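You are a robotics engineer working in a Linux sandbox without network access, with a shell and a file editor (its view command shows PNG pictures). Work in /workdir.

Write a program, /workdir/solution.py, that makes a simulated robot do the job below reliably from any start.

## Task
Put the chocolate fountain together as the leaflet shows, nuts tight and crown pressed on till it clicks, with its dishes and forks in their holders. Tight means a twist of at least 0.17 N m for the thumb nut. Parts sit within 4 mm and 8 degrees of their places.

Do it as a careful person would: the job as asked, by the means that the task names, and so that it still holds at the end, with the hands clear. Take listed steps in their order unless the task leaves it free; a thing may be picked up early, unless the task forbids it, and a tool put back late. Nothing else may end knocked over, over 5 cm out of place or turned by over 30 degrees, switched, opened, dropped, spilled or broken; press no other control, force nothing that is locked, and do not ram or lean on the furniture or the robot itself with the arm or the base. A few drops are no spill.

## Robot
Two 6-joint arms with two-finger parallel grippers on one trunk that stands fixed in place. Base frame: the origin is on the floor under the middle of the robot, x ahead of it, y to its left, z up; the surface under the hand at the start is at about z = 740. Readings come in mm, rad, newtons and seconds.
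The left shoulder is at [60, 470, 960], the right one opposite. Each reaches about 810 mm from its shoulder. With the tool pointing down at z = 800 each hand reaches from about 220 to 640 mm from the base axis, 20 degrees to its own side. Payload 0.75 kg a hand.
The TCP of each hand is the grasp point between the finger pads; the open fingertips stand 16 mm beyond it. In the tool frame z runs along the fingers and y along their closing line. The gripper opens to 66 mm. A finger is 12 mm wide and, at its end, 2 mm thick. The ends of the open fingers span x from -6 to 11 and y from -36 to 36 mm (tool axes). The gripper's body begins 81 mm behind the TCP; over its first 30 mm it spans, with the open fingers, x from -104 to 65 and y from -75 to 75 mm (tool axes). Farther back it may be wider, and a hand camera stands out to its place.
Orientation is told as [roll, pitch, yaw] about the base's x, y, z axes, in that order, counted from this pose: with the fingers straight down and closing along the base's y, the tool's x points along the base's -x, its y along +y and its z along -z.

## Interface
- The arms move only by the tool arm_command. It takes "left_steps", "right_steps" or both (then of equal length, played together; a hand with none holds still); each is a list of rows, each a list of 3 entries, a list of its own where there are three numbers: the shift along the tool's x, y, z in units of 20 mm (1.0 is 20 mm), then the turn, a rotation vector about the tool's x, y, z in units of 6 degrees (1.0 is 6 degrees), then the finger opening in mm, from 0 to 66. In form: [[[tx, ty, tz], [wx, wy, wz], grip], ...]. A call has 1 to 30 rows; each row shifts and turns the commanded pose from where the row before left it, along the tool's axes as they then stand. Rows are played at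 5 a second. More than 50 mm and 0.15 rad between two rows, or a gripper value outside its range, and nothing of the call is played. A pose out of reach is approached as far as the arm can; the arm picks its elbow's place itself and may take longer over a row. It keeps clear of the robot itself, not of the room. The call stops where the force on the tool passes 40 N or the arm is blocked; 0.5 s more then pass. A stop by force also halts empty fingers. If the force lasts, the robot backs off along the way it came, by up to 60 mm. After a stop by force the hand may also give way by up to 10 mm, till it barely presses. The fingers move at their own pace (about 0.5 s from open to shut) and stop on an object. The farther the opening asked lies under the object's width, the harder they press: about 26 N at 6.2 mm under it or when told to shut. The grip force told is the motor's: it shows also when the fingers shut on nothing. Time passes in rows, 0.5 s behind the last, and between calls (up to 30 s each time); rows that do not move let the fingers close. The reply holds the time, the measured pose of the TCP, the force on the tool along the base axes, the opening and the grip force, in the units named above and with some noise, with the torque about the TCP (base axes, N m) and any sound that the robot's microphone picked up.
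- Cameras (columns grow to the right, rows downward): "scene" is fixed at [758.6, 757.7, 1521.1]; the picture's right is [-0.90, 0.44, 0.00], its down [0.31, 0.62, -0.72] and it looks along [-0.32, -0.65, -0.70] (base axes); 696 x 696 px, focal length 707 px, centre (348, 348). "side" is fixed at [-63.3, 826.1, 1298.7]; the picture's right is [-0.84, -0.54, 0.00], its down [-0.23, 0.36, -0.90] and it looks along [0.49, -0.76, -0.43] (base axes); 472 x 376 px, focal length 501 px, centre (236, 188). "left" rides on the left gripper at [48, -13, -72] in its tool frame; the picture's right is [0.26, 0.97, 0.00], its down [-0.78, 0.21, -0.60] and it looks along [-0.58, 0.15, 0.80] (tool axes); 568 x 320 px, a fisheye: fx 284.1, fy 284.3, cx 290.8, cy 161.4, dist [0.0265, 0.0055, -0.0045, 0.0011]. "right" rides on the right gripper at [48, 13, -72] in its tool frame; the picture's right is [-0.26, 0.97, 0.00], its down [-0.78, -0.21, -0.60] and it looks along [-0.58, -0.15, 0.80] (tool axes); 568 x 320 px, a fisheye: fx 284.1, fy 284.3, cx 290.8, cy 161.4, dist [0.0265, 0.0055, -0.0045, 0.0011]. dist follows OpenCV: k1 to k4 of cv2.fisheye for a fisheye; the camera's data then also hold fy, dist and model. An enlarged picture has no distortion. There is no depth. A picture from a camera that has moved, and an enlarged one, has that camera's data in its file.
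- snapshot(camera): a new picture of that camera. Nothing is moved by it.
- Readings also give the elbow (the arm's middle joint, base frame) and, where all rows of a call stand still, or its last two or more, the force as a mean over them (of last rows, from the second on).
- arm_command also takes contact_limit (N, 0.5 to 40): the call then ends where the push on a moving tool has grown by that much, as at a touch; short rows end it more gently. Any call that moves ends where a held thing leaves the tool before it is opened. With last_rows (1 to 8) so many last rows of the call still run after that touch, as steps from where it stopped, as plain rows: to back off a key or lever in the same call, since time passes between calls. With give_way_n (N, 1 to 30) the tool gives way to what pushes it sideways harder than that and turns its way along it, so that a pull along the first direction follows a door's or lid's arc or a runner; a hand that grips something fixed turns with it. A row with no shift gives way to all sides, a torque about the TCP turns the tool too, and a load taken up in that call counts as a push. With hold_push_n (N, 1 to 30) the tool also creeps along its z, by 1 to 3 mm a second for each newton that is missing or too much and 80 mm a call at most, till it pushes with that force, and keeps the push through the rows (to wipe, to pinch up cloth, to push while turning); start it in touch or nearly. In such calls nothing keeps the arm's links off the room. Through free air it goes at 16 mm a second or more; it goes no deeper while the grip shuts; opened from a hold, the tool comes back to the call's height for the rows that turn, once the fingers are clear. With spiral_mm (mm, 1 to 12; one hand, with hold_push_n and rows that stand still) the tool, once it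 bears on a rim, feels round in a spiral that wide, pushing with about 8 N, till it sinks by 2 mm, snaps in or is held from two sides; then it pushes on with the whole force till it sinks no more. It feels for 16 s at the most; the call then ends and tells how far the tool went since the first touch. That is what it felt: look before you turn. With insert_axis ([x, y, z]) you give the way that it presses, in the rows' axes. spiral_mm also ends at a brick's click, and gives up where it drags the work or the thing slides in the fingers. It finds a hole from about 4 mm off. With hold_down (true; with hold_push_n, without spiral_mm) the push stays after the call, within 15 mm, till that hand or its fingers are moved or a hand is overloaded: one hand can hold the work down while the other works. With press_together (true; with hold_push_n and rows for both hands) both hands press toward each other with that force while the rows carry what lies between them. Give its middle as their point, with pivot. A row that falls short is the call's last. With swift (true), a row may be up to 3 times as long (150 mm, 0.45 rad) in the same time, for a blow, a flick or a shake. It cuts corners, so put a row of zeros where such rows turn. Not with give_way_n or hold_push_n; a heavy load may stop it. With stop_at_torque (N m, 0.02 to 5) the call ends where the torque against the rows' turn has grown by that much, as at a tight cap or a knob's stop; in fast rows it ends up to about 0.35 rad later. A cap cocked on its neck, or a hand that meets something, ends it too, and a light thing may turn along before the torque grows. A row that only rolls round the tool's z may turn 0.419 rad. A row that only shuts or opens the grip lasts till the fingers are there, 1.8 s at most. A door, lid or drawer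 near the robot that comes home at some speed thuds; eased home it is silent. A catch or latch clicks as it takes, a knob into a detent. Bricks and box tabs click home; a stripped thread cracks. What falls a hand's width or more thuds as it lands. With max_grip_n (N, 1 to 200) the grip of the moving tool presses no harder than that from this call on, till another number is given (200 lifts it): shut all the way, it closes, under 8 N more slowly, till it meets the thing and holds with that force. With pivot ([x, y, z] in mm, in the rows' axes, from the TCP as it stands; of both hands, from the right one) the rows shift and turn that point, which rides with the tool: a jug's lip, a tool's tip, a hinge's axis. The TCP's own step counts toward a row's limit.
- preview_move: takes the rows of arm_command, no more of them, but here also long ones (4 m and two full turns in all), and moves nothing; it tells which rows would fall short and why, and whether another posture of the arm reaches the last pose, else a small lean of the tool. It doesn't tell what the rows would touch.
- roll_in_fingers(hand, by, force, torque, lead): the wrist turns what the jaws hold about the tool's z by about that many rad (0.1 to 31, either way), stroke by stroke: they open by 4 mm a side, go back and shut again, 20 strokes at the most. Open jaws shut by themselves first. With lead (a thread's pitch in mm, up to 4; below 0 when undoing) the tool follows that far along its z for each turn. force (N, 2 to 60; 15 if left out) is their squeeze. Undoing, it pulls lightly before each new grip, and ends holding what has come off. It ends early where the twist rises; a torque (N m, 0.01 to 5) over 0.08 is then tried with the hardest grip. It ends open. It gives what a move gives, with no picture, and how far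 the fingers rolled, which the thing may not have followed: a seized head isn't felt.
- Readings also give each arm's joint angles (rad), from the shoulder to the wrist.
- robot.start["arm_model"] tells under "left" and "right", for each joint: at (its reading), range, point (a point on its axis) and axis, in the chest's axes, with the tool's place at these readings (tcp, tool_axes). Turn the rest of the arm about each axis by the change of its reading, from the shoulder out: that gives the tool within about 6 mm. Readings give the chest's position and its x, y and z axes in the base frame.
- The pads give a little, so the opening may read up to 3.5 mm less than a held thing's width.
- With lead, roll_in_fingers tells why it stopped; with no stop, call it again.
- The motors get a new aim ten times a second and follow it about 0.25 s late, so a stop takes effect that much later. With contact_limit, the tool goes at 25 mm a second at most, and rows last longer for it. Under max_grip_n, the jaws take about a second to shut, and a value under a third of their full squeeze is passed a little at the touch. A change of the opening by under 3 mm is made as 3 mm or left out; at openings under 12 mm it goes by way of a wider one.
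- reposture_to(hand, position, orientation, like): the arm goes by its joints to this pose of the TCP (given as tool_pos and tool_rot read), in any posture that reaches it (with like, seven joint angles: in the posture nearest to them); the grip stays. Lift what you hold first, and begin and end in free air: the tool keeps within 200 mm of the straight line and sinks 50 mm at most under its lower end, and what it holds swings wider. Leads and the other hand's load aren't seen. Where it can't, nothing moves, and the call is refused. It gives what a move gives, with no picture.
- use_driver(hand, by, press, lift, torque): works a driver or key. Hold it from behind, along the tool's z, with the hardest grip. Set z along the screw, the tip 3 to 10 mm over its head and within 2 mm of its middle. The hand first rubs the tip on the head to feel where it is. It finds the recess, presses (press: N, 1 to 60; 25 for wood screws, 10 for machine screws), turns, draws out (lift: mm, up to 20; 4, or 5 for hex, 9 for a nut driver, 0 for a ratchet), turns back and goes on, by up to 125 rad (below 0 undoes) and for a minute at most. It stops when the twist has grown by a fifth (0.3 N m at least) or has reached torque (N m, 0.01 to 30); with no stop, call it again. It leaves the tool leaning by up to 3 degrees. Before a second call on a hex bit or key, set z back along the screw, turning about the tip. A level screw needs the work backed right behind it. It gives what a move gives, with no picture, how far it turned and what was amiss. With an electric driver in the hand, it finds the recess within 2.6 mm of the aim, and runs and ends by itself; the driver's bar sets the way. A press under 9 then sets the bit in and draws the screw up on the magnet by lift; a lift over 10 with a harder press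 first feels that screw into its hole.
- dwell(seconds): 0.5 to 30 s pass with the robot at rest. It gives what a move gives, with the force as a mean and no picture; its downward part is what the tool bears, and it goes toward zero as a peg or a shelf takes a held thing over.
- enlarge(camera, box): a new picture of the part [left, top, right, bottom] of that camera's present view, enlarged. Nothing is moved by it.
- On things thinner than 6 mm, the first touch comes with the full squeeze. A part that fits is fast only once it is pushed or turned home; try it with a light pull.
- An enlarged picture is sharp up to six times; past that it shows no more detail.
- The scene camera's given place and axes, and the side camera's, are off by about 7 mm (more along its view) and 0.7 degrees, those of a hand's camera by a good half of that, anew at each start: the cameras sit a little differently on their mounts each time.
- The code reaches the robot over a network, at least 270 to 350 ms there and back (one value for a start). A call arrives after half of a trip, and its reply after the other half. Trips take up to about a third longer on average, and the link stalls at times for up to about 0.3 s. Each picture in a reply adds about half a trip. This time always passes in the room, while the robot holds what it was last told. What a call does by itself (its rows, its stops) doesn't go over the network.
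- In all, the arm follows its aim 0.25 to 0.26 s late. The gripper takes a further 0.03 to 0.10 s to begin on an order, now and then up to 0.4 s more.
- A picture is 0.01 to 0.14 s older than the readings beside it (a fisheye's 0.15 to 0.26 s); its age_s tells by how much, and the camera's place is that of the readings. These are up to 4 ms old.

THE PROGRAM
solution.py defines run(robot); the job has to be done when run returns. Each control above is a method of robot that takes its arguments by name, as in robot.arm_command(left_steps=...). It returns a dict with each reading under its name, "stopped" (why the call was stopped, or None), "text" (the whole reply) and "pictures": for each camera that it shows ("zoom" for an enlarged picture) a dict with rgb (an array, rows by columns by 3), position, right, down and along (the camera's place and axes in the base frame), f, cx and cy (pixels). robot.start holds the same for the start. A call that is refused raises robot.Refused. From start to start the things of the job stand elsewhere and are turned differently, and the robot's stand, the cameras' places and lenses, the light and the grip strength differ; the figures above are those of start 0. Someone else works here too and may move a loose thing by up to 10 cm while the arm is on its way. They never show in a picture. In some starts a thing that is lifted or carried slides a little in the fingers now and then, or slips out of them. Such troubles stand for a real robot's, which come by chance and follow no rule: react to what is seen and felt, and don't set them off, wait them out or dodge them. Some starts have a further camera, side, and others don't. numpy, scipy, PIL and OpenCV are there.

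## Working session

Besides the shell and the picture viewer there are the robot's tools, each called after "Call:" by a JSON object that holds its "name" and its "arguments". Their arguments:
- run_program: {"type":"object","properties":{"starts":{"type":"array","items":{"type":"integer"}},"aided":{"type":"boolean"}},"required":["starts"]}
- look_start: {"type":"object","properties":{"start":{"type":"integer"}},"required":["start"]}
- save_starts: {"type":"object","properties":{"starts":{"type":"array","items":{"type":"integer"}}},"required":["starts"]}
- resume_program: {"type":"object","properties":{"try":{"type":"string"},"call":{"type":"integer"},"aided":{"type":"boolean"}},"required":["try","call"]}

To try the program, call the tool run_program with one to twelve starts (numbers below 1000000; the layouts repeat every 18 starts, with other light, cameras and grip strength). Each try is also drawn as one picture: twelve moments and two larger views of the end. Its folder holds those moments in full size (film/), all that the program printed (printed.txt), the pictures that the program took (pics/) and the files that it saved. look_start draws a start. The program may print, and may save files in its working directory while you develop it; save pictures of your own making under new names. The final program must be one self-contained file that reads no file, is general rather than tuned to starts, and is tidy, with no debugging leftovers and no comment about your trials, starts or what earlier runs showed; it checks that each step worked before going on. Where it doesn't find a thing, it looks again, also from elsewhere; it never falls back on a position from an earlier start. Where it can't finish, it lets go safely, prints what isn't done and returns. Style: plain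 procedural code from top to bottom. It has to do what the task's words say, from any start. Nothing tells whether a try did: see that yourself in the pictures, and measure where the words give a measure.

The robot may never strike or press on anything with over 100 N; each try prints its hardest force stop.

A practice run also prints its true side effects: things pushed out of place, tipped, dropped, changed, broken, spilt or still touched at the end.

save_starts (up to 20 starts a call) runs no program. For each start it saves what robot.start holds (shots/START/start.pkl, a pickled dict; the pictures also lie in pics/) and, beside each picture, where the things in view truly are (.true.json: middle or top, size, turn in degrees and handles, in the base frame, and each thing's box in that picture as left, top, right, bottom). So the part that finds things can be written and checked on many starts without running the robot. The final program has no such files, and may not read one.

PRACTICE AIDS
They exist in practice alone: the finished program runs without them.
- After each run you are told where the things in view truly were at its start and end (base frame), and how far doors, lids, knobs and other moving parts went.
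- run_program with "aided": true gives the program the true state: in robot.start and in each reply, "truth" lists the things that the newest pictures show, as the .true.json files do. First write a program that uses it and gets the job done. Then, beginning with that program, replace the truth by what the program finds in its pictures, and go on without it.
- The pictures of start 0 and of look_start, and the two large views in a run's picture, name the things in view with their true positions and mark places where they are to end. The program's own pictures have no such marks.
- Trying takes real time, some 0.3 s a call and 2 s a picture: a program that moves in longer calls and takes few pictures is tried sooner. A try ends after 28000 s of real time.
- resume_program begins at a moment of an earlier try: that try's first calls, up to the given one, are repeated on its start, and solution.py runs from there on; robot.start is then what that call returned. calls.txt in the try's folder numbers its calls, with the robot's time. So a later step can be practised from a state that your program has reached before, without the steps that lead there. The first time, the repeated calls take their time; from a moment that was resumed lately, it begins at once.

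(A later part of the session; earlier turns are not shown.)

```bash
cd /workdir && cat src/40_arms.py src/45_room.py src/50_moves.py
```

```text
# ---------------------------------------------------------------- the arms' geometry

HANDS = ("left", "right")
OTHER = {"left": "right", "right": "left"}
SIDE = {"left": 1, "right": -1}
SHOULDER = {hand: np.array([60.0, 470 * SIDE[hand], 960]) for hand in HANDS}
UPPER_ARM, FOREARM, HAND_LENGTH, KINK = 305.9, 300.1, 199.45, 0.196
JOINT_RANGE = np.array([[-1.6, -1.7, 0.55, -2.85, 0.28, -2.85], [1.6, 1.15, 2.85, 2.85, 2.05, 2.85]])
WEIGHT_BORNE = np.array([[8, 8, 0, 0, 0, 0], [7, 7, 7, 0, 0, 0], [10] * 6])
ERROR_SPREAD = np.array([12, 12, 5, 0.005, 0.005, 0.02] + [0.005, 0.006, 0.006, 0.035, 0.035, 0.035]
                        + [0.0007, 0.001, 0.008, 0.008] + [0.4, 0.4, 0.4, 0.008, 0.008, 0.008])

arms = {}


def links(hand, q):
    """Points on the six joints' axes, those axes, and the tool's pose."""
    waist = turn(EZ * q[0])
    fore = waist @ turn(EY * (q[1] + q[2]))
    rolled = fore @ turn(EZ * q[3])
    R = rolled @ turn(EY * q[4]) @ turn(EZ * q[5])
    elbow = SHOULDER[hand] + waist @ turn(EY * (q[1] + KINK))[:, 2] * UPPER_ARM
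    wrist = elbow + fore[:, 2] * FOREARM
    return (np.array([SHOULDER[hand], SHOULDER[hand], elbow, wrist, wrist, wrist]),
            np.array([EZ, waist[:, 1], waist[:, 1], fore[:, 2], rolled[:, 1], R[:, 2]]), frame(wrist + R[:, 2] * HAND_LENGTH, R))


def joint_rates(hand, q, about):
    """Shift of a point on the hand and the hand's turn per radian of each joint: 6 x 6."""
    points, axes, _ = links(hand, q)
    return np.vstack([np.cross(axes, about - points).T, axes.T])


def wrist_angles(q, R):
    W = (turn(EZ * q[0]) @ turn(EY * (q[1] + q[2]))).T @ R
    return np.array([np.arctan2(W[1, 2], W[0, 2]), np.arccos(np.clip(W[2, 2], -1, 1)), np.arctan2(W[2, 1], -W[2, 0])])


def motor_angles(hand, M):
    """The joint angles for a tool pose as the motors read it; out of reach the arm is stretched toward it."""
    w = M[:3, 3] - M[:3, 2] * HAND_LENGTH - SHOULDER[hand]
    d, slope = norm(w), np.arctan2(np.hypot(w[0], w[1]), w[2])
    upper = slope - np.arccos(np.clip((UPPER_ARM ** 2 + d * d - FOREARM ** 2) / (2 * UPPER_ARM * d), -1, 1))
    fore = slope + np.arccos(np.clip((FOREARM ** 2 + d * d - UPPER_ARM ** 2) / (2 * FOREARM * d), -1, 1))
    q = np.array([np.arctan2(w[1], w[0]), upper - KINK, fore - upper + KINK])
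    return np.append(q, wrist_angles(q, M[:3, :3]))


def within_range(q):
    return np.min(np.minimum(q - JOINT_RANGE[0], JOINT_RANGE[1] - q))


def gravity_torques(hand, q):
    """Roughly what the weights of the upper arm, the forearm and the hand put on each joint, in N m."""
    points, axes, M = links(hand, q)
    d = np.array([(points[1] + points[2]) / 2, (points[2] + points[3]) / 2, carry(M, (-12, 0, -115))])[:, None] - points
    return (WEIGHT_BORNE * (axes[:, 1] * d[..., 0] - axes[:, 0] * d[..., 1])).sum(0) / 1000


def joint_errors(hand, q):
    """How the joints' offsets and their sag under weight add to what the motors read: 6 x 10."""
    return np.hstack([np.eye(6), np.diag(gravity_torques(hand, q))[:, 1:5]])


def stand_of(hand):
    arm = arms[hand]
    return nudged(arm["stand"], arm["errors"][:6], np.zeros(3))


def true_angles(hand, q):
    return q + joint_errors(hand, q) @ arms[hand]["errors"][6:16]


def true_pose(hand, q):
    """Where the tool truly is, in the fountain's frame, when the motors read q."""
    return stand_of(hand) @ links(hand, true_angles(hand, q))[2]


def angles_for(hand, M):
    """What the motors must read for the tool to be at a pose in the fountain's frame."""
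    true = motor_angles(hand, inverse(stand_of(hand)) @ M)
    q = 2 * true - true_angles(hand, true)
    return q + true - true_angles(hand, q)


def tool_pose(hand):
    return true_pose(hand, arms[hand]["q"])


def mount_of(hand):
    arm = arms[hand]
    return nudged(arm["mount"], arm["errors"][16:], TIP)


def learn_errors(hand, q, camera, about, cov):
    """Take into the arm's errors that its camera was found at a pose, within cov of a shift and a turn about a point."""
    arm = arms[hand]
    stand, tool = stand_of(hand), true_pose(hand, q)
    expected = tool @ mount_of(hand)
    move = camera @ inverse(expected)
    miss = np.append(carry(move, about) - about, turn_of(move[:3, :3]))

    def rigid(R, centre):
        return np.block([[R, np.cross(R.T, about - centre).T], [np.zeros((3, 3)), R]])

    joints = np.kron(np.eye(2), stand[:3, :3]) @ joint_rates(hand, true_angles(hand, q), carry(inverse(stand), about))
    H = np.hstack([rigid(np.eye(3), np.zeros(3)), joints @ joint_errors(hand, q), rigid(tool[:3, :3], carry(tool, TIP))])
    play = joints * [0.0005, 0.001, 0.001, 0.003, 0.003, 0.003]
    S = H @ arm["cov"] @ H.T + cov + play @ play.T
    gain = arm["cov"] @ H.T @ np.linalg.inv(S)
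    arm["errors"] = arm["errors"] + gain @ miss
    arm["cov"] = arm["cov"] - gain @ S @ gain.T


# ---------------------------------------------------------------- room to move in

things, last_seen = [], {}
room = {"name": "room", "pose": np.eye(4)}
ROBOT_BODY = np.array([block(0, 0, 850, -40, 0, (216, 900))] + [block(135, 0, 870, *SHOULDER[hand][:2]) for hand in HANDS])


def surface_points(pieces, step=9):
    points = []
    for corners in pieces:
        for a, b, c in corners[ConvexHull(corners).simplices]:
            n = int(max(norm(b - a), norm(c - a), norm(c - b)) / step * 2) + 1
            points += [a + (b - a) * i / n + (c - a) * j / n for i in range(n + 1) for j in range(n + 1 - i)]
    points = np.vstack(list(pieces) + [points])
    return np.vstack(list(pieces) + [points[np.unique(np.round(points / step), axis=0, return_index=True)[1]]])


FINGER_POINTS = surface_points(finger_pieces(1e-3), 6)
BODY_POINTS = {hand: surface_points(body_pieces(hand), 13) for hand in HANDS}


def hand_points(hand, opening):
    return np.vstack([FINGER_POINTS + np.sign(FINGER_POINTS[:, 1:2]) * EY * opening / 2, BODY_POINTS[hand]])


def thing_points(thing):
    """Points on the outside of a thing, in its own frame."""
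    a = np.arange(20)[:, None] * np.pi / 10
    around = np.hstack([np.cos(a), np.sin(a)])
    return np.vstack([np.column_stack([around * r + np.sign(around) * (hx, hy) + (x, y), z + 0 * a])
                      for x, y, hx, hy, r, _, z0, z1, _ in SHAPES[thing["name"]]["bulk"]
                      for z in np.linspace(z0, z1, int((z1 - z0) / 25) + 2)])


def is_tipped(thing):
    return lean_of(thing["pose"]) > (12 if thing["name"] in SLENDER else 4) * RAD


def bulk_of(thing, pose=None):
    """The blocks that a thing fills; for a tipped thing one box round it."""
    pose = thing["pose"] if pose is None else pose
    if is_tipped(dict(thing, pose=pose)):
        along = upright((0, 0, 0), np.arctan2(pose[1, 2], pose[0, 2]))
        P = carry(inverse(along) @ pose, thing_points(thing))
        low, high = P.min(0), P.max(0)
        return np.array([(*block(0, low[2], high[2], *carry(along, (low + high) / 2)[:2], (high - low)[:2] / 2)[:8], yaw_of(along))])
    bulk = SHAPES[thing["name"]]["bulk"].copy()
    middles = carry(pose, np.column_stack([bulk[:, :2], bulk[:, 7]]))
    bulk[:, :2], bulk[:, 8] = middles[:, :2], yaw_of(pose)
    bulk[:, 6:8] += middles[:, 2:] - bulk[:, 7:8]
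    return bulk


def arm_line(hand, q):
    """Points along the upper arm and the forearm."""
    points = carry(stand_of(hand), links(hand, q)[0][1:4])
    return np.vstack([np.linspace(points[0], points[1], 6)[2:], np.linspace(points[1], points[2], 9)[1:]])


def obstacles(hand, skip=(), other_arm=True):
    """The blocks that a hand has to keep clear of."""
    platform = (*block(0, -100, 85, *carry(stand_of(hand), -40 * EX)[:2], (200, 900))[:8], yaw_of(stand_of(hand)))
    blocks = [[platform]] + [bulk_of(t) for t in [room] + things if not any(t is s for s in list(skip) + [arms[hand]["holds"]])]
    if other_arm:
        other = OTHER[hand]
        balls = [(p, 55) for p in arm_line(other, arms[other]["q"])]
        balls += [(carry(tool_pose(other), p), r) for p, r in (((0, 0, -25), 55), ((0, -40, -96), 55), ((0, 40, -96), 55),
                                                               ((-85, 0, -118), 50), ((50, 0, -82), 30), ((-10, 0, -160), 55))]
        blocks.append([block(r, p[2] - r, p[2] + r, *p[:2]) for p, r in balls])
    return np.vstack(blocks)


def distances(P, blocks):
    """From each point to each block; below zero inside."""
    x, y, hx, hy, r, hollow, z0, z1, yaw = blocks.T
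    dx, dy, z = P[:, :1] - x, P[:, 1:2] - y, P[:, 2:]
    u, v = np.abs(dx * np.cos(yaw) + dy * np.sin(yaw)) - hx, np.abs(dy * np.cos(yaw) - dx * np.sin(yaw)) - hy
    d = np.hypot(np.maximum(u, 0), np.maximum(v, 0)) + np.minimum(np.maximum(u, v), 0)
    side, up = np.maximum(d - r, hollow - d), np.maximum(z - z1, z0 - z)
    return np.hypot(np.maximum(side, 0), np.maximum(up, 0)) + np.minimum(np.maximum(side, up), 0)


def gap(P, blocks, most=60):
    """The least distance between some points and some blocks, up to most."""
    middle = (P.min(0) + P.max(0)) / 2
    near = distances(middle[None], blocks)[0] < norm(P - middle, axis=1).max() + most
    return min(most, distances(P, blocks[near]).min()) if near.any() else most


def clearance(hand, q, points, blocks):
    """How far the arm, with some points that ride on its tool, is from the blocks and from where the robot guards its body."""
    return min(gap(carry(true_pose(hand, q), points), blocks), gap(arm_line(hand, q), blocks, 100) - 40,
               gap(carry(links(hand, q)[2], points), ROBOT_BODY) - 3)


def leg(hand, a, b, level):
    """Joint angles from a to b: straight through the joints, or so that a held thing only turns about the vertical."""
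    count = int(np.max(np.abs(b - a) * [20, 20, 15, 8, 9, 8])) + 1
    path = np.linspace(a, b, count + 1)
    if not level:
        return path[1:]
    A, B = links(hand, a)[2], links(hand, b)[2]
    heading = yaw_of(B @ inverse(A))
    for angle in (heading, heading - np.sign(heading) * 2 * np.pi):
        count = max(count, int(abs(angle) * 9) + 1)
        path, tipped = np.linspace(a, b, count + 1), turned(B, -EZ * angle)
        for q, t in zip(path, np.linspace(0, 1, count + 1)):
            q[3:] = wrist_angles(q, turn(EZ * angle * t) @ blend(A, tipped, t)[:3, :3])
        if path[:, 4].min() > 0.2 and np.abs(path[:, 3:]).max() < 2.95 and np.abs(np.diff(path, axis=0)).max() < 0.5:
            return path[1:]
    return None


def drawn_back(hand, q, up, back):
    """The same attitude with the wrist raised and drawn toward the shoulder."""
    M = links(hand, q)[2]
    wrist = M[:3, 3] - M[:3, 2] * HAND_LENGTH - SHOULDER[hand]
    height = min(wrist[2] + up, 400)
    out = np.clip(norm(wrist[:2]) - back, 200, np.sqrt(580 ** 2 - height ** 2))
    return motor_angles(hand, shifted(M, np.append(unit(wrist[:2]) * out, height) - wrist))


def route(hand, start, goal, points, blocks, load, margin):
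    """A path of joint angles that keeps a margin from the blocks, or None. A load, given by its middle, stays low and over the table."""
    ends = [(true_pose(hand, q)[:3, 3], clearance(hand, q, points, blocks) - 3) for q in (start, goal)]
    known = {}

    def free(q):
        p = true_pose(hand, q)[:3, 3]
        return clearance(hand, q, points, blocks) > min([margin] + [space + 0.15 * norm(p - end) for end, space in ends])

    def clear_leg(a, b):
        key = a.tobytes() + b.tobytes()
        if key not in known:
            path = leg(hand, a, b, load is not None)
            known[key] = path if path is not None and all(free(q) for q in path[::-1]) else None
        return known[key]

    def ways_out(q):
        detours = [drawn_back(hand, q, up, back) for up in (0, 40, 80, 150, 260) for back in (0, 60, 120, 200) if up or back]
        return [q] + [d for d in detours if within_range(d) > -0.05]

    def risk(q):
        x, y, z = carry(true_pose(hand, q), load)
        return z / 150 + (max(MAT_EDGE + 45 - x, 0) + max(abs(y) - 440, 0)) / 20

    def cost(stops):
        length = sum(norm((b - a) * [2, 2, 1.5, 0.5, 0.7, 0.4]) for a, b in zip(stops, stops[1:]))
        return length + (0 if load is None else risk(stops[1]) + risk(stops[2]))

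    for stops in sorted(([start, a, b, goal] for a, b in itertools.product(ways_out(start), ways_out(goal))), key=cost):
        legs = [(a, b) for a, b in zip(stops, stops[1:]) if a is not b]
        if all(clear_leg(*pair) is not None for pair in legs[:1] + legs[:0:-1]):
            return np.vstack([clear_leg(*pair) for pair in legs])
    return None


# ---------------------------------------------------------------- moving

class Trouble(Exception):
    """A step did not work out."""


link = {"heard": ""}
PARKINGS = {"left": np.array([(0.25, -0.45, 1.85, 0, 1.5, 0), (0.25, -0.8, 2.4, 0, 1.3, 0), (1.2, -0.8, 2.4, 0, 1.3, 0)]),
            "right": np.array([(-0.05, -0.45, 1.85, 0, 1.5, 0)])}


def read(reply):
    for hand, arm in arms.items():
        roll, pitch, yaw = reply[hand + "_tool_rot"]
        arm["q"] = motor_angles(hand, frame(reply[hand + "_tool_pos"], turn(EZ * yaw) @ turn(EY * pitch) @ turn(EX * roll) @ DOWN))
        arm["width"] = reply[hand + "_width"]
        if arm["holds"] is not None:
            arm["holds"]["pose"] = tool_pose(hand) @ arm["holds"]["in hand"]
    link["reply"] = reply
    link["heard"] += str(reply.get("heard", ""))
    return reply


def reposture(hand, q):
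    """Go by the joints to an aim that is then known exactly."""
    M = links(hand, q)[2]
    angles = Rotation.from_matrix(M[:3, :3] @ DOWN).as_euler("xyz")
    read(link["robot"].reposture_to(hand=hand, position=M[:3, 3].tolist(), orientation=angles.tolist()))
    arms[hand]["aim"] = q


def forget(thing):
    """Strike a thing off, to be looked for anew, first where it was last."""
    things[:] = [t for t in things if t is not thing]
    last_seen[thing["name"]] = carry(thing["pose"], SHAPES[thing["name"]]["middle"])


def lose(hand):
    forget(arms[hand]["holds"])
    arms[hand]["holds"] = None


def send(hand, aims, grip=None):
    """Play a row for each aim, given as motor angles; rows that are too long are split."""
    arm = arms[hand]
    grip = float(arm["grip"] if grip is None else np.clip(grip, 0, 66))
    rows, here = [], links(hand, arm["aim"])[2]
    for q in aims:
        goal, start = links(hand, q)[2], here
        step = inverse(start) @ goal
        count = int(max(norm(step[:3, 3]) / 49, norm(turn_of(step[:3, :3])) / 0.147)) + 1
        for k in range(count):
            there = blend(start, goal, (k + 1) / count)
            step, here = inverse(here) @ there, there
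            rows.append([(step[:3, 3] / 20).tolist(), (turn_of(step[:3, :3]) / (6 * RAD)).tolist(), grip])
    arm["aim"], arm["grip"] = np.array(aims[-1]), grip
    for k in range(0, len(rows), 30):
        reply = read(link["robot"].arm_command(**{hand + "_steps": rows[k:k + 30]}))
        if reply["stopped"] or "out of reach" in reply["text"]:
            arm["aim"] = arm["q"] + lag(hand, arm["q"], 0)
            if "left the tool" in reply["text"] and arm["holds"] is not None:
                lose(hand)
            raise Trouble("the %s arm was %s" % (hand, reply["stopped"] or "out of reach"))


def lag(hand, q, way):
    """How far the aim must lead each joint against sag and friction when it turns one way (1), the other (-1) or rests."""
    arm = arms[hand]
    load = np.ones(6)
    load[1] = 0.1 + 0.9 * gravity_torques(hand, q)[1] / 8
    return (arm["sag"] + way * arm["rub"]) * load


def follow(hand, path, grip=None, free=True, rest=True):
    """Make the joints pass through a path and rest at its end. A free move also teaches their sag and friction."""
    arm = arms[hand]
    ways = np.clip(np.diff(np.vstack([arm["q"], path]), axis=0) / [0.0006, 0.0012, 0.0015, 0.002, 0.002, 0.002], -1, 1)
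    aims = [q + lag(hand, q, way) for q, way in zip(path, ways)]
    send(hand, aims + [aims[-1], path[-1] + lag(hand, path[-1], 0)] * rest, grip)
    miss = np.clip(path[-1] - arm["q"], -0.012, 0.012)
    if free:
        moving = np.abs(ways[-1]) > 0.99
        arm["sag"] += miss * np.where(moving, 0.4, [0.4, 0, 0.3, 0.4, 0.4, 0.4])
        arm["rub"][1:3] = np.maximum(arm["rub"] + 0.4 * miss * ways[-1] * moving, 0.003)[1:3]


def miss_of(hand, M, point):
    """How far a point that rides on the tool is from where it would be with the tool at M, and by what angle."""
    here = tool_pose(hand)
    return carry(here, point) - carry(M, point), norm(turn_of(here[:3, :3] @ M[:3, :3].T))


def settle(hand, M, slack=0.7, point=TIP, tries=5):
    """Correct the arm's trailing until the tool is at a pose."""
    q = angles_for(hand, M)
    for _ in range(tries):
        off, angle = miss_of(hand, M, point)
        if norm(off * [1, 1, 0.6]) < slack and angle < slack * 0.6 * RAD:
            break
        follow(hand, [q])


def straight(hand, M, step=12.0, start=None):
    """The joint angles along a straight line of the tool, slowing at its end."""
    start = tool_pose(hand) if start is None else start
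    count = int(max(norm(M[:3, 3] - start[:3, 3]), 200 * norm(turn_of(M[:3, :3] @ start[:3, :3].T))) / step) + 1
    return [angles_for(hand, blend(start, M, t)) for t in list((np.arange(count) + 0.7) / count) + [1]]


def glide(hand, M, step=12.0, grip=None, free=True):
    follow(hand, straight(hand, M, step), grip, free)


def riding_points(hand, opening=None):
    arm = arms[hand]
    points = hand_points(hand, arm["width"] if opening is None else opening)
    return points if arm["holds"] is None else np.vstack([points, carry(arm["holds"]["in hand"], thing_points(arm["holds"]))])


def travel(hand, q, grip=None):
    """Go to some joint angles on a free route, with a held thing kept level and the other arm out of the way."""
    arm = arms[hand]
    if q is not arm["parked"]:
        park(OTHER[hand])
    points, blocks = riding_points(hand, max(arm["width"], grip or 0)), obstacles(hand)
    load = None if arm["holds"] is None else carry(arm["holds"]["in hand"], SHAPES[arm["holds"]["name"]]["middle"])
    for margin in (28, 12, 4) if clearance(hand, q, points, blocks) > 0 else ():
        path = route(hand, arm["q"], q, points, blocks, load, margin)
        if path is not None:
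            break
    else:
        raise Trouble("there is no free way for the %s arm" % hand)
    path = np.vstack([arm["q"], path])
    eased = [0.7 * path[0] + 0.3 * path[1]] + list(path[1:-1]) + [0.3 * path[-2] + 0.7 * path[-1], 0.07 * path[-2] + 0.93 * path[-1], q]
    follow(hand, eased, grip)
    if norm(miss_of(hand, true_pose(hand, q), TIP)[0]) > 20:
        raise Trouble("the %s arm did not get to its goal" % hand)


def park(hand):
    arm = arms[hand]
    if norm(arm["q"] - arm["parked"]) > 0.2:
        travel(hand, arm["parked"])
        reposture(hand, arm["aim"])


def grip_at(hand, opening):
    """Move only the fingers; gives the width at which they come to rest."""
    send(hand, [arms[hand]["aim"]], opening)
    return arms[hand]["width"]
```

```bash
cd /workdir && cat src/70_grasps.py src/80_handling.py
```

```text
# ---------------------------------------------------------------- choosing a grasp

PAD, CORNER, BITE = np.array([3.4, 0, 8.0]), np.array([8.04, 0, 15.7]), np.array([3.4, 0, 11.5])
STAND_OFF, RISE, CRAMPED = 70, 50, 100


def pinch(tilt, low, aside=0.0):
    """The tool's pose in a thing's frame: the pads on its axis, or aside of it, and the fingertips down to a height."""
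    R = tool_axes(0, tilt * RAD)
    return frame(np.append(EY[:2] * aside - (R @ PAD)[:2], low - (R @ CORNER)[2]), R)


def kind(width, opening, low, tilts, spare_tilts, asides=(0,), step=15):
    """A thing's width where it is gripped, how far to open, its usual and its spare grasps, and their turns about its axis."""
    usual, spare = ([pinch(*grasp) for grasp in itertools.product(some, low, asides)] for some in (tilts, spare_tilts))
    return {"width": width, "opening": opening, "grasps": usual, "spare": spare, "yaws": np.arange(0, 360, step) * RAD}


KINDS = {
    "bowl": kind(2.7, 26, [22.5], (0, 15, 30), (-15, 45), (93.7, -93.7)),
    "tower": kind(26.9, 60, [143], (35, 45, 55, 25), (65, 75)),
    "nut": kind(24.4, 36, [5.5], [34], (20, 5)),
    "auger": kind(12.7, 40, [174], (70, 65, 75, 60), (50, 85)),
    "large tier": kind(45, 66, [23.5], (55, 58, 52), (35, 15)),
    "medium tier": kind(39, 62, [23.5], (50, 55, 45), (30, 10)),
    "small tier": kind(34, 58, [23.5], (50, 55, 45), (30, 10)),
    "crown": kind(38.5, 62, [15], (50, 55, 45), (60, 70, 25)),
    "dish": kind(51, 66, [15], (0, 15, 30), (45, 55)),
    "fork": kind(11.7, 32, [130], (45, 58), (70, 82), step=5),
}
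KINDS["fork"]["grasps"] += [pinch(65, 144), pinch(70, 144)]


def backed(M, by):
    return M @ frame((0, 0, -by))


def awkwardness(hand, M, rise, opening, blocks):
    """A cost of a tool pose with the way in along the fingers and the way up; infinite where a joint or the room runs out."""
    if M[2, 2] > 0.1:
        return np.inf
    poses = [M, backed(M, STAND_OFF / 2), backed(M, STAND_OFF), shifted(M, EZ * rise / 2), shifted(M, EZ * rise)]
    points, angles, margin, space = hand_points(hand, opening), [], np.inf, np.inf
    for pose in poses:
        angles.append(angles_for(hand, pose))
        margin = min(margin, within_range(angles[-1]))
        space = min(space, clearance(hand, angles[-1], points, blocks)) if margin > -0.06 else -np.inf
        if space < -1.5:
            return np.inf
    cost = 3 * np.exp(-margin / 0.15) + 4 * np.exp(-space / 8) + 0.25 * abs(angles[0][3]) + 0.15 * abs(angles[0][5])
    return cost + CRAMPED * (margin < 0 or space < 1.5)


def costs_round(hand, thing, pose, grasp, rise, opening, axis=EZ):
    """The cost of a grasp of a thing at a pose, for each turn about an axis through its middle."""
    blocks, middle = obstacles(hand, [thing], other_arm=False), carry(pose, SHAPES[thing["name"]]["middle"])
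    poses = [turned(pose @ grasp, axis * yaw, middle) for yaw in KINDS[thing["name"]]["yaws"]]
    return np.array([awkwardness(hand, M, rise, opening, blocks) for M in poses])


def has_fallen(thing):
    """Whether a thing is tipped or has come to rest on top of something."""
    return is_tipped(thing) or thing["pose"][2, 3] > (TRAY_TOP if thing["name"] == "fork" else 0) + 5


def grasps_for(thing):
    """A thing's usual grasps; for a fallen one also spare, shallower and rolled-over ones, counted from its lowest side."""
    spec, R = KINDS[thing["name"]], thing["pose"][:3, :3]
    if not has_fallen(thing):
        return spec["grasps"]
    lowest = upright((0, 0, 0), np.arctan2(-R[2, 1], -R[2, 0]))
    rolls = [np.eye(4)] + [turned(np.eye(4), EZ * np.pi, PAD)] * (SHAPES[thing["name"]]["middle"][2] > 50)
    return [lowest @ backed(grasp, by) @ roll for by in (0, 5) for roll in rolls for grasp in spec["grasps"] + spec["spare"]]


def plan_carry(hand, thing, goal, descent):
    """The easiest way for a hand to take a thing to a goal: its cost, the grasp and the goal."""
    spec, best = KINDS[thing["name"]], (CRAMPED, None, goal)
    for rank, grasp in enumerate(grasps_for(thing)):
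        take = costs_round(hand, thing, thing["pose"], grasp, RISE, spec["opening"], thing["pose"][:3, 2]) + 0.12 * rank
        if take.min() >= best[0]:
            continue
        leave = costs_round(hand, thing, goal, grasp, descent, release_opening(thing))
        costs = take + (np.minimum(leave, np.roll(leave, len(leave) // 2)) if thing["name"] in TWOFOLD else leave.min())
        if costs.min() < best[0]:
            best = (costs.min(), upright((0, 0, 0), spec["yaws"][costs.argmin()]) @ grasp, goal)
    return best


def release_opening(thing):
    return min(KINDS[thing["name"]]["width"] + (7 if thing["name"] == "nut" else 15), 66)


def plan_righting(hand, nut, goal):
    """The easiest way to take a tipped nut across its rim and set it down so that it falls flat, upper face up."""
    middle, axis = carry(nut["pose"], SHAPES["nut"]["middle"]), nut["pose"][:3, 2]
    axis = axis * np.sign(axis @ [-0.3, 0, 1])
    lean, best = np.arccos(axis[2]), (CRAMPED, None, goal)
    blocks = obstacles(hand, [nut], other_arm=False)
    for way, tilt, out in itertools.product((1, -1), (28, 20, 14), (0, 3)):
        left = max(lean - (tilt + 36) * RAD, 0)
        down = turned(nut["pose"], unit(np.cross(axis, EZ)) * (lean - left), middle)
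        down = shifted(down, goal[:3, 3] + EZ * (8 * np.cos(left) + 13.2 * np.sin(left)) - middle)
        R = tool_axes(np.arctan2(-way * axis[1], -way * axis[0]), way * tilt * RAD)
        M = frame(middle + out * axis - R @ BITE, R)
        cost = awkwardness(hand, M, RISE, KINDS["nut"]["opening"], blocks) + 2 * left
        if cost < best[0]:
            cost += costs_round(hand, nut, down, inverse(nut["pose"]) @ M, RISE, release_opening(nut)).min()
            best = min(best, (cost, inverse(nut["pose"]) @ M, down), key=lambda plan: plan[0])
    return best


def free_spots(thing):
    """Poses where a thing could be parked: empty holes for a slender one, else free places on the mat, first between the arms."""
    name = thing["name"]
    if name in SLENDER:
        return empty_holes(name, thing)
    blocks, rated = np.vstack([bulk_of(t) for t in things if t is not thing]), []
    blocks[:, 5] = -1e4
    radius = norm(thing_points(thing)[:, :2], axis=1).max()
    for p in move_grid((EX, 180, 20), (EY, 440, 20)):
        space = min(distances(p[None] + 5 * EZ, blocks).min() - radius, 70)
        if space > 12 and MAT_EDGE + 18 < p[0] - radius and p[0] + radius / 2 < 174 and abs(p[1]) + radius / 2 < 489:
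            rated.append((norm(p - [-160, 0, 0]) - 4 * space + 500 * (space < 22), p))
    places = []
    for _, p in sorted(rated, key=lambda r: r[0]):
        if len(places) < 12 and all(norm(p - other) > 45 for other in places):
            places.append(p)
    return [upright(p, yaw_of(thing["pose"]) + yaw * RAD) for p in places for yaw in ((0, 60, 120) if name in TWOFOLD else [0])]


def plan_direct(thing, goal, descent):
    """The cost, grasp, goal and hand of the easiest way to get a thing to a goal."""
    if is_tipped(thing) and thing["name"] in TWOFOLD + ("nut",):
        return (CRAMPED,)
    return min([(*plan_carry(hand, thing, goal, descent), hand) for hand in HANDS], key=lambda plan: plan[0])


def plan_relay(thing, goal, descent):
    """The like for a first move to a spot from where a hand can take the thing on to the goal."""
    plans, righting = [(CRAMPED,)], thing["name"] == "nut" and is_tipped(thing)
    for spot in free_spots(thing):
        if norm((spot - goal)[:3, 3]) < 15 or len(plans) > 4:
            continue
        pose, thing["pose"] = thing["pose"], spot
        onward = plan_direct(thing, goal, descent)[0]
        thing["pose"] = pose
        for hand in HANDS if onward < CRAMPED else ():
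            cost, *way = plan_righting(hand, thing, spot) if righting else plan_carry(hand, thing, spot, RISE)
            if cost < CRAMPED:
                plans.append((cost + onward, *way, hand))
    return min(plans, key=lambda plan: plan[0])


# ---------------------------------------------------------------- taking hold

def accept(thing, best):
    """Take a fit as a thing's pose; a thing that was not found is forgotten."""
    if best is None or best["found"] < 0.5 or best["count"] < 15:
        forget(thing)
        raise Trouble("the %s is not where it was" % thing["name"])
    thing["pose"] = best["pose"]


def lean_fit(views, thing, start, share=1.0):
    """The best fit of a slender thing that leans in its hole, within a share of its play from a pose."""
    leans = [(as_turn(e), share * SLENDER[thing["name"]]) for e in (EX, EY)]
    return seek(views, thing, start, leans, [1.5, 1.5, 0.7, 2 * RAD, 2 * RAD, 8 * RAD], 1.0, carry(start, EZ * 18), 6)


def find_lean(thing, hands=()):
    """Find how a slender thing leans in its hole; tells whether it was seen."""
    start = upright(carry(thing["pose"], EZ * 18) - EZ * 18, yaw_of(thing["pose"]))
    views = views_of(extent(thing, 25, start), hands)
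    if thing["name"] == "auger":
        start = best_yaw(views[0], thing, start)
    best = lean_fit(views, thing, start)
    for v in views: note("lean", thing, v, best)
    seen = best["found"] > 0.5 and best["count"] > 15
    thing["lean doubt"] = best["cov"] if seen else None
    if seen:
        thing["pose"] = best["pose"]
    return seen


def look_from_above(thing):
    """Find with the nearer hand's camera how a bowl or a tower is turned, or how a nut lies."""
    name, middle = thing["name"], carry(thing["pose"], SHAPES[thing["name"]]["middle"])
    view = look(hand_over(middle, 170 if name == "nut" else 290), extent(thing, 20))
    if name == "nut":
        fits = [nut_fit(view, thing, patch) for patch in grey_patches(view, thing)]
        best = min(fits, key=lambda f: norm(carry(f["pose"], SHAPES[name]["middle"]) - middle), default=None)
    else:
        best = seek([view], thing, thing["pose"], across(12), standing_spread(name), shape=dict(SHAPES[name], lines=[]))
        best = seek([view], thing, best_yaw(view, thing, best["pose"]), across(2), standing_spread(name), tries=1)
    if best: note("above", thing, view, best)
    accept(thing, best)


def slender_fit(view, thing, doubt):
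    """Fit a slender thing to a hand's view, which tells little of its depth, keeping to the lean seen before if that fits."""
    pose, known = thing["pose"], thing.get("lean doubt")
    if known is not None:
        aside = unit(np.cross(EZ, pose[:3, 3] - view["pose"][:3, 3]))
        spread = known + np.diag([2.5, 2.5, 1.5, 0.3 * RAD, 0.3 * RAD, 1e-4]) ** 2
        best = seek([view], thing, pose, [(as_shift(aside), 0.6 * doubt)], spread, 1.0, carry(pose, EZ * 18))
        if best["found"] > 0.65:
            return best
    thing["lean doubt"] = None
    return lean_fit([view], thing, pose, doubt / 12)


def look_closely(hand, thing, doubt):
    """Find a thing anew with the camera of a hand that is about to take it."""
    view, name = look(hand, extent(thing, doubt)), thing["name"]
    if is_tipped(thing):
        best = seek([view], thing, thing["pose"], across(doubt), [3, 3, 1.5] + [(4 if name == "nut" else 1.5) * RAD] * 3)
    elif name in SLENDER:
        best = slender_fit(view, thing, doubt)
    else:
        best = seek([view], thing, thing["pose"], across(doubt) + [(as_turn(EZ), 6 * RAD)] * (name in TWOFOLD), standing_spread(name))
    note("close", thing, view, best)
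    accept(thing, best)


def grip_spread(tool, slide, pivot):
    """How a held thing may sit between the pads: it slides and pivots in their plane, and hardly moves otherwise."""
    axes = np.kron(np.eye(2), tool[:3, :3])
    return axes @ np.diag(np.array([slide, 0.6, slide, 2 * RAD, pivot, 2 * RAD]) ** 2) @ axes.T


def is_holding(hand):
    return arms[hand]["width"] > KINDS[arms[hand]["holds"]["name"]]["width"] - 8


def find_in_hand(hand):
    """Find how the held thing sits between the fingers now; tells whether it was seen. Of a fork's swing its hand sees too little."""
    thing, tool = arms[hand]["holds"], tool_pose(hand)
    view, fits, name = look(hand, extent(thing, 20)), [], thing["name"]
    for slide, pivot, droop in ((4, 0 if name == "fork" else 10, 6), (12, 24, 16)):
        axes = [(as_shift(tool[:3, 0]), slide), (as_shift(tool[:3, 2]), slide), (as_turn(tool[:3, 1]), pivot * RAD)]
        if name == "bowl":
            axes[:1] = [(as_turn(tool[:3, 0]), droop * RAD), (as_turn(tool[:3, 2]), 6 * RAD)]
        spread = grip_spread(tool, 2, 4 * RAD if pivot else 0.4 * RAD)
        fits.append(seek([view], thing, thing["pose"], axes, spread, 2 + slide // 12, carry(tool, PAD), 3 + slide // 4))
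        note("held", thing, view, fits[-1])
        if fits[-1]["found"] > 0.65:
            break
    best = max(fits, key=lambda f: f["found"] + 0.05 * (f is fits[0]))
    seen = best["found"] > 0.4
    if not is_holding(hand) or name == "bowl" and not seen:
        lose(hand)
        raise Trouble("the %s has slipped out of the %s hand" % (name, hand))
    if seen:
        thing["pose"], thing["in hand"] = best["pose"], inverse(tool) @ best["pose"]
    return seen


def side_on(camera, tool):
    """How squarely a camera looks at the plane in which a held thing can swing, from 0 to 1."""
    return abs(unit((tool[:2, 3] - camera["pose"][:2, 3])) @ tool[:2, 1])


def find_swing(hand):
    """Find from the fixed cameras how a held fork has swung between the pads; tells whether they show it."""
    fork, tool = arms[hand]["holds"], tool_pose(hand)
    views = [view for view in views_of(extent(fork, 35)) if side_on(view, tool) > 0.45]
    axes = np.kron(np.eye(2), tool[:3, :3])
    spread = axes @ np.diag(np.array([1.2, 1.2, 1.2, 0.3 * RAD, 2 * RAD, 0.3 * RAD]) ** 2) @ axes.T
    for far, off in ((9, 0), (24, 4)) if views else ():
        moves = [(as_turn(tool[:3, 1]), far * RAD), (as_shift(tool[:3, 1]), 2 + off / 2), (as_shift(np.cross(tool[:3, 1], EZ)), off)]
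        best = seek(views, fork, fork["pose"], moves, spread, 1.0, carry(tool, PAD), 5)
        for v in views: note("swing", fork, v, best)
        if best["found"] > 0.6:
            if tool[:3, 1] @ best["cov"][3:, 3:] @ tool[:3, 1] < (0.9 * RAD) ** 2:
                fork["pose"], fork["in hand"] = best["pose"], inverse(tool) @ best["pose"]
                return True
            break
    return False


def show_fork(hand):
    """Hold a fork where a fixed camera shows its swing."""
    fork, fixed = arms[hand]["holds"], [camera for camera in cameras.values() if camera.get("known")]
    for x, y in ((-130, 230), (-170, 90), (-60, 330)):
        if find_swing(hand):
            return
        spot, grasp = frame((x, y * SIDE[hand], 110)), inverse(fork["in hand"])
        tools = [turned(spot, EZ * yaw) @ grasp for yaw in KINDS["fork"]["yaws"]]
        costs = costs_round(hand, fork, spot, grasp, 0, arms[hand]["width"]) - [8 * max(side_on(c, M) for c in fixed) for M in tools]
        if costs.min() < CRAMPED / 2:
            travel(hand, angles_for(hand, tools[costs.argmin()]))


def lift(hand):
    """Raise the held thing; one that leans in a hole is stood upright first, since it would jam."""
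    thing, start = arms[hand]["holds"], tool_pose(hand)
    M = start
    if thing["name"] in SLENDER and not is_tipped(thing):
        M = shifted(turned(M, swing(thing["pose"][:3, 2], EZ), carry(thing["pose"], EZ * 18)), EZ)
        glide(hand, M, 4, free=False)
    glide(hand, shifted(M, EZ * RISE), 6, free=False)
    if tool_pose(hand)[2, 3] < start[2, 3] + RISE / 2:
        glide(hand, start, 6, free=False)
        let_go(hand)
        raise Trouble("the %s does not come up" % thing["name"])
    find_in_hand(hand)


def take(hand, thing, grasp):
    """Close in on a thing while looking at it, and grip it."""
    spec = KINDS[thing["name"]]
    travel(hand, angles_for(hand, backed(thing["pose"] @ grasp, STAND_OFF)), spec["opening"])
    look_closely(hand, thing, 12)
    glide(hand, backed(thing["pose"] @ grasp, 24))
    look_closely(hand, thing, 4)
    M = thing["pose"] @ grasp
    glide(hand, backed(M, 8), 6)
    settle(hand, backed(M, 8), 1.2, tries=2)
    glide(hand, M, 4, free=False)
    settle(hand, M, 2, tries=1)
    width = grip_at(hand, 0)
    say('miss', miss_of(hand, M, TIP)[0], 'width', width)
    if abs(width - spec["width"] + 1) > 4.5:
        grip_at(hand, spec["opening"])
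        raise Trouble("the %s hand has missed the %s" % (hand, thing["name"]))
    thing["in hand"] = inverse(tool_pose(hand)) @ thing["pose"]
    arms[hand]["holds"] = thing


def let_go(hand):
    """Open the fingers and draw the hand back along them."""
    thing = arms[hand]["holds"]
    arms[hand]["holds"] = None
    grip_at(hand, release_opening(thing))
    glide(hand, backed(tool_pose(hand), STAND_OFF), 8)
```

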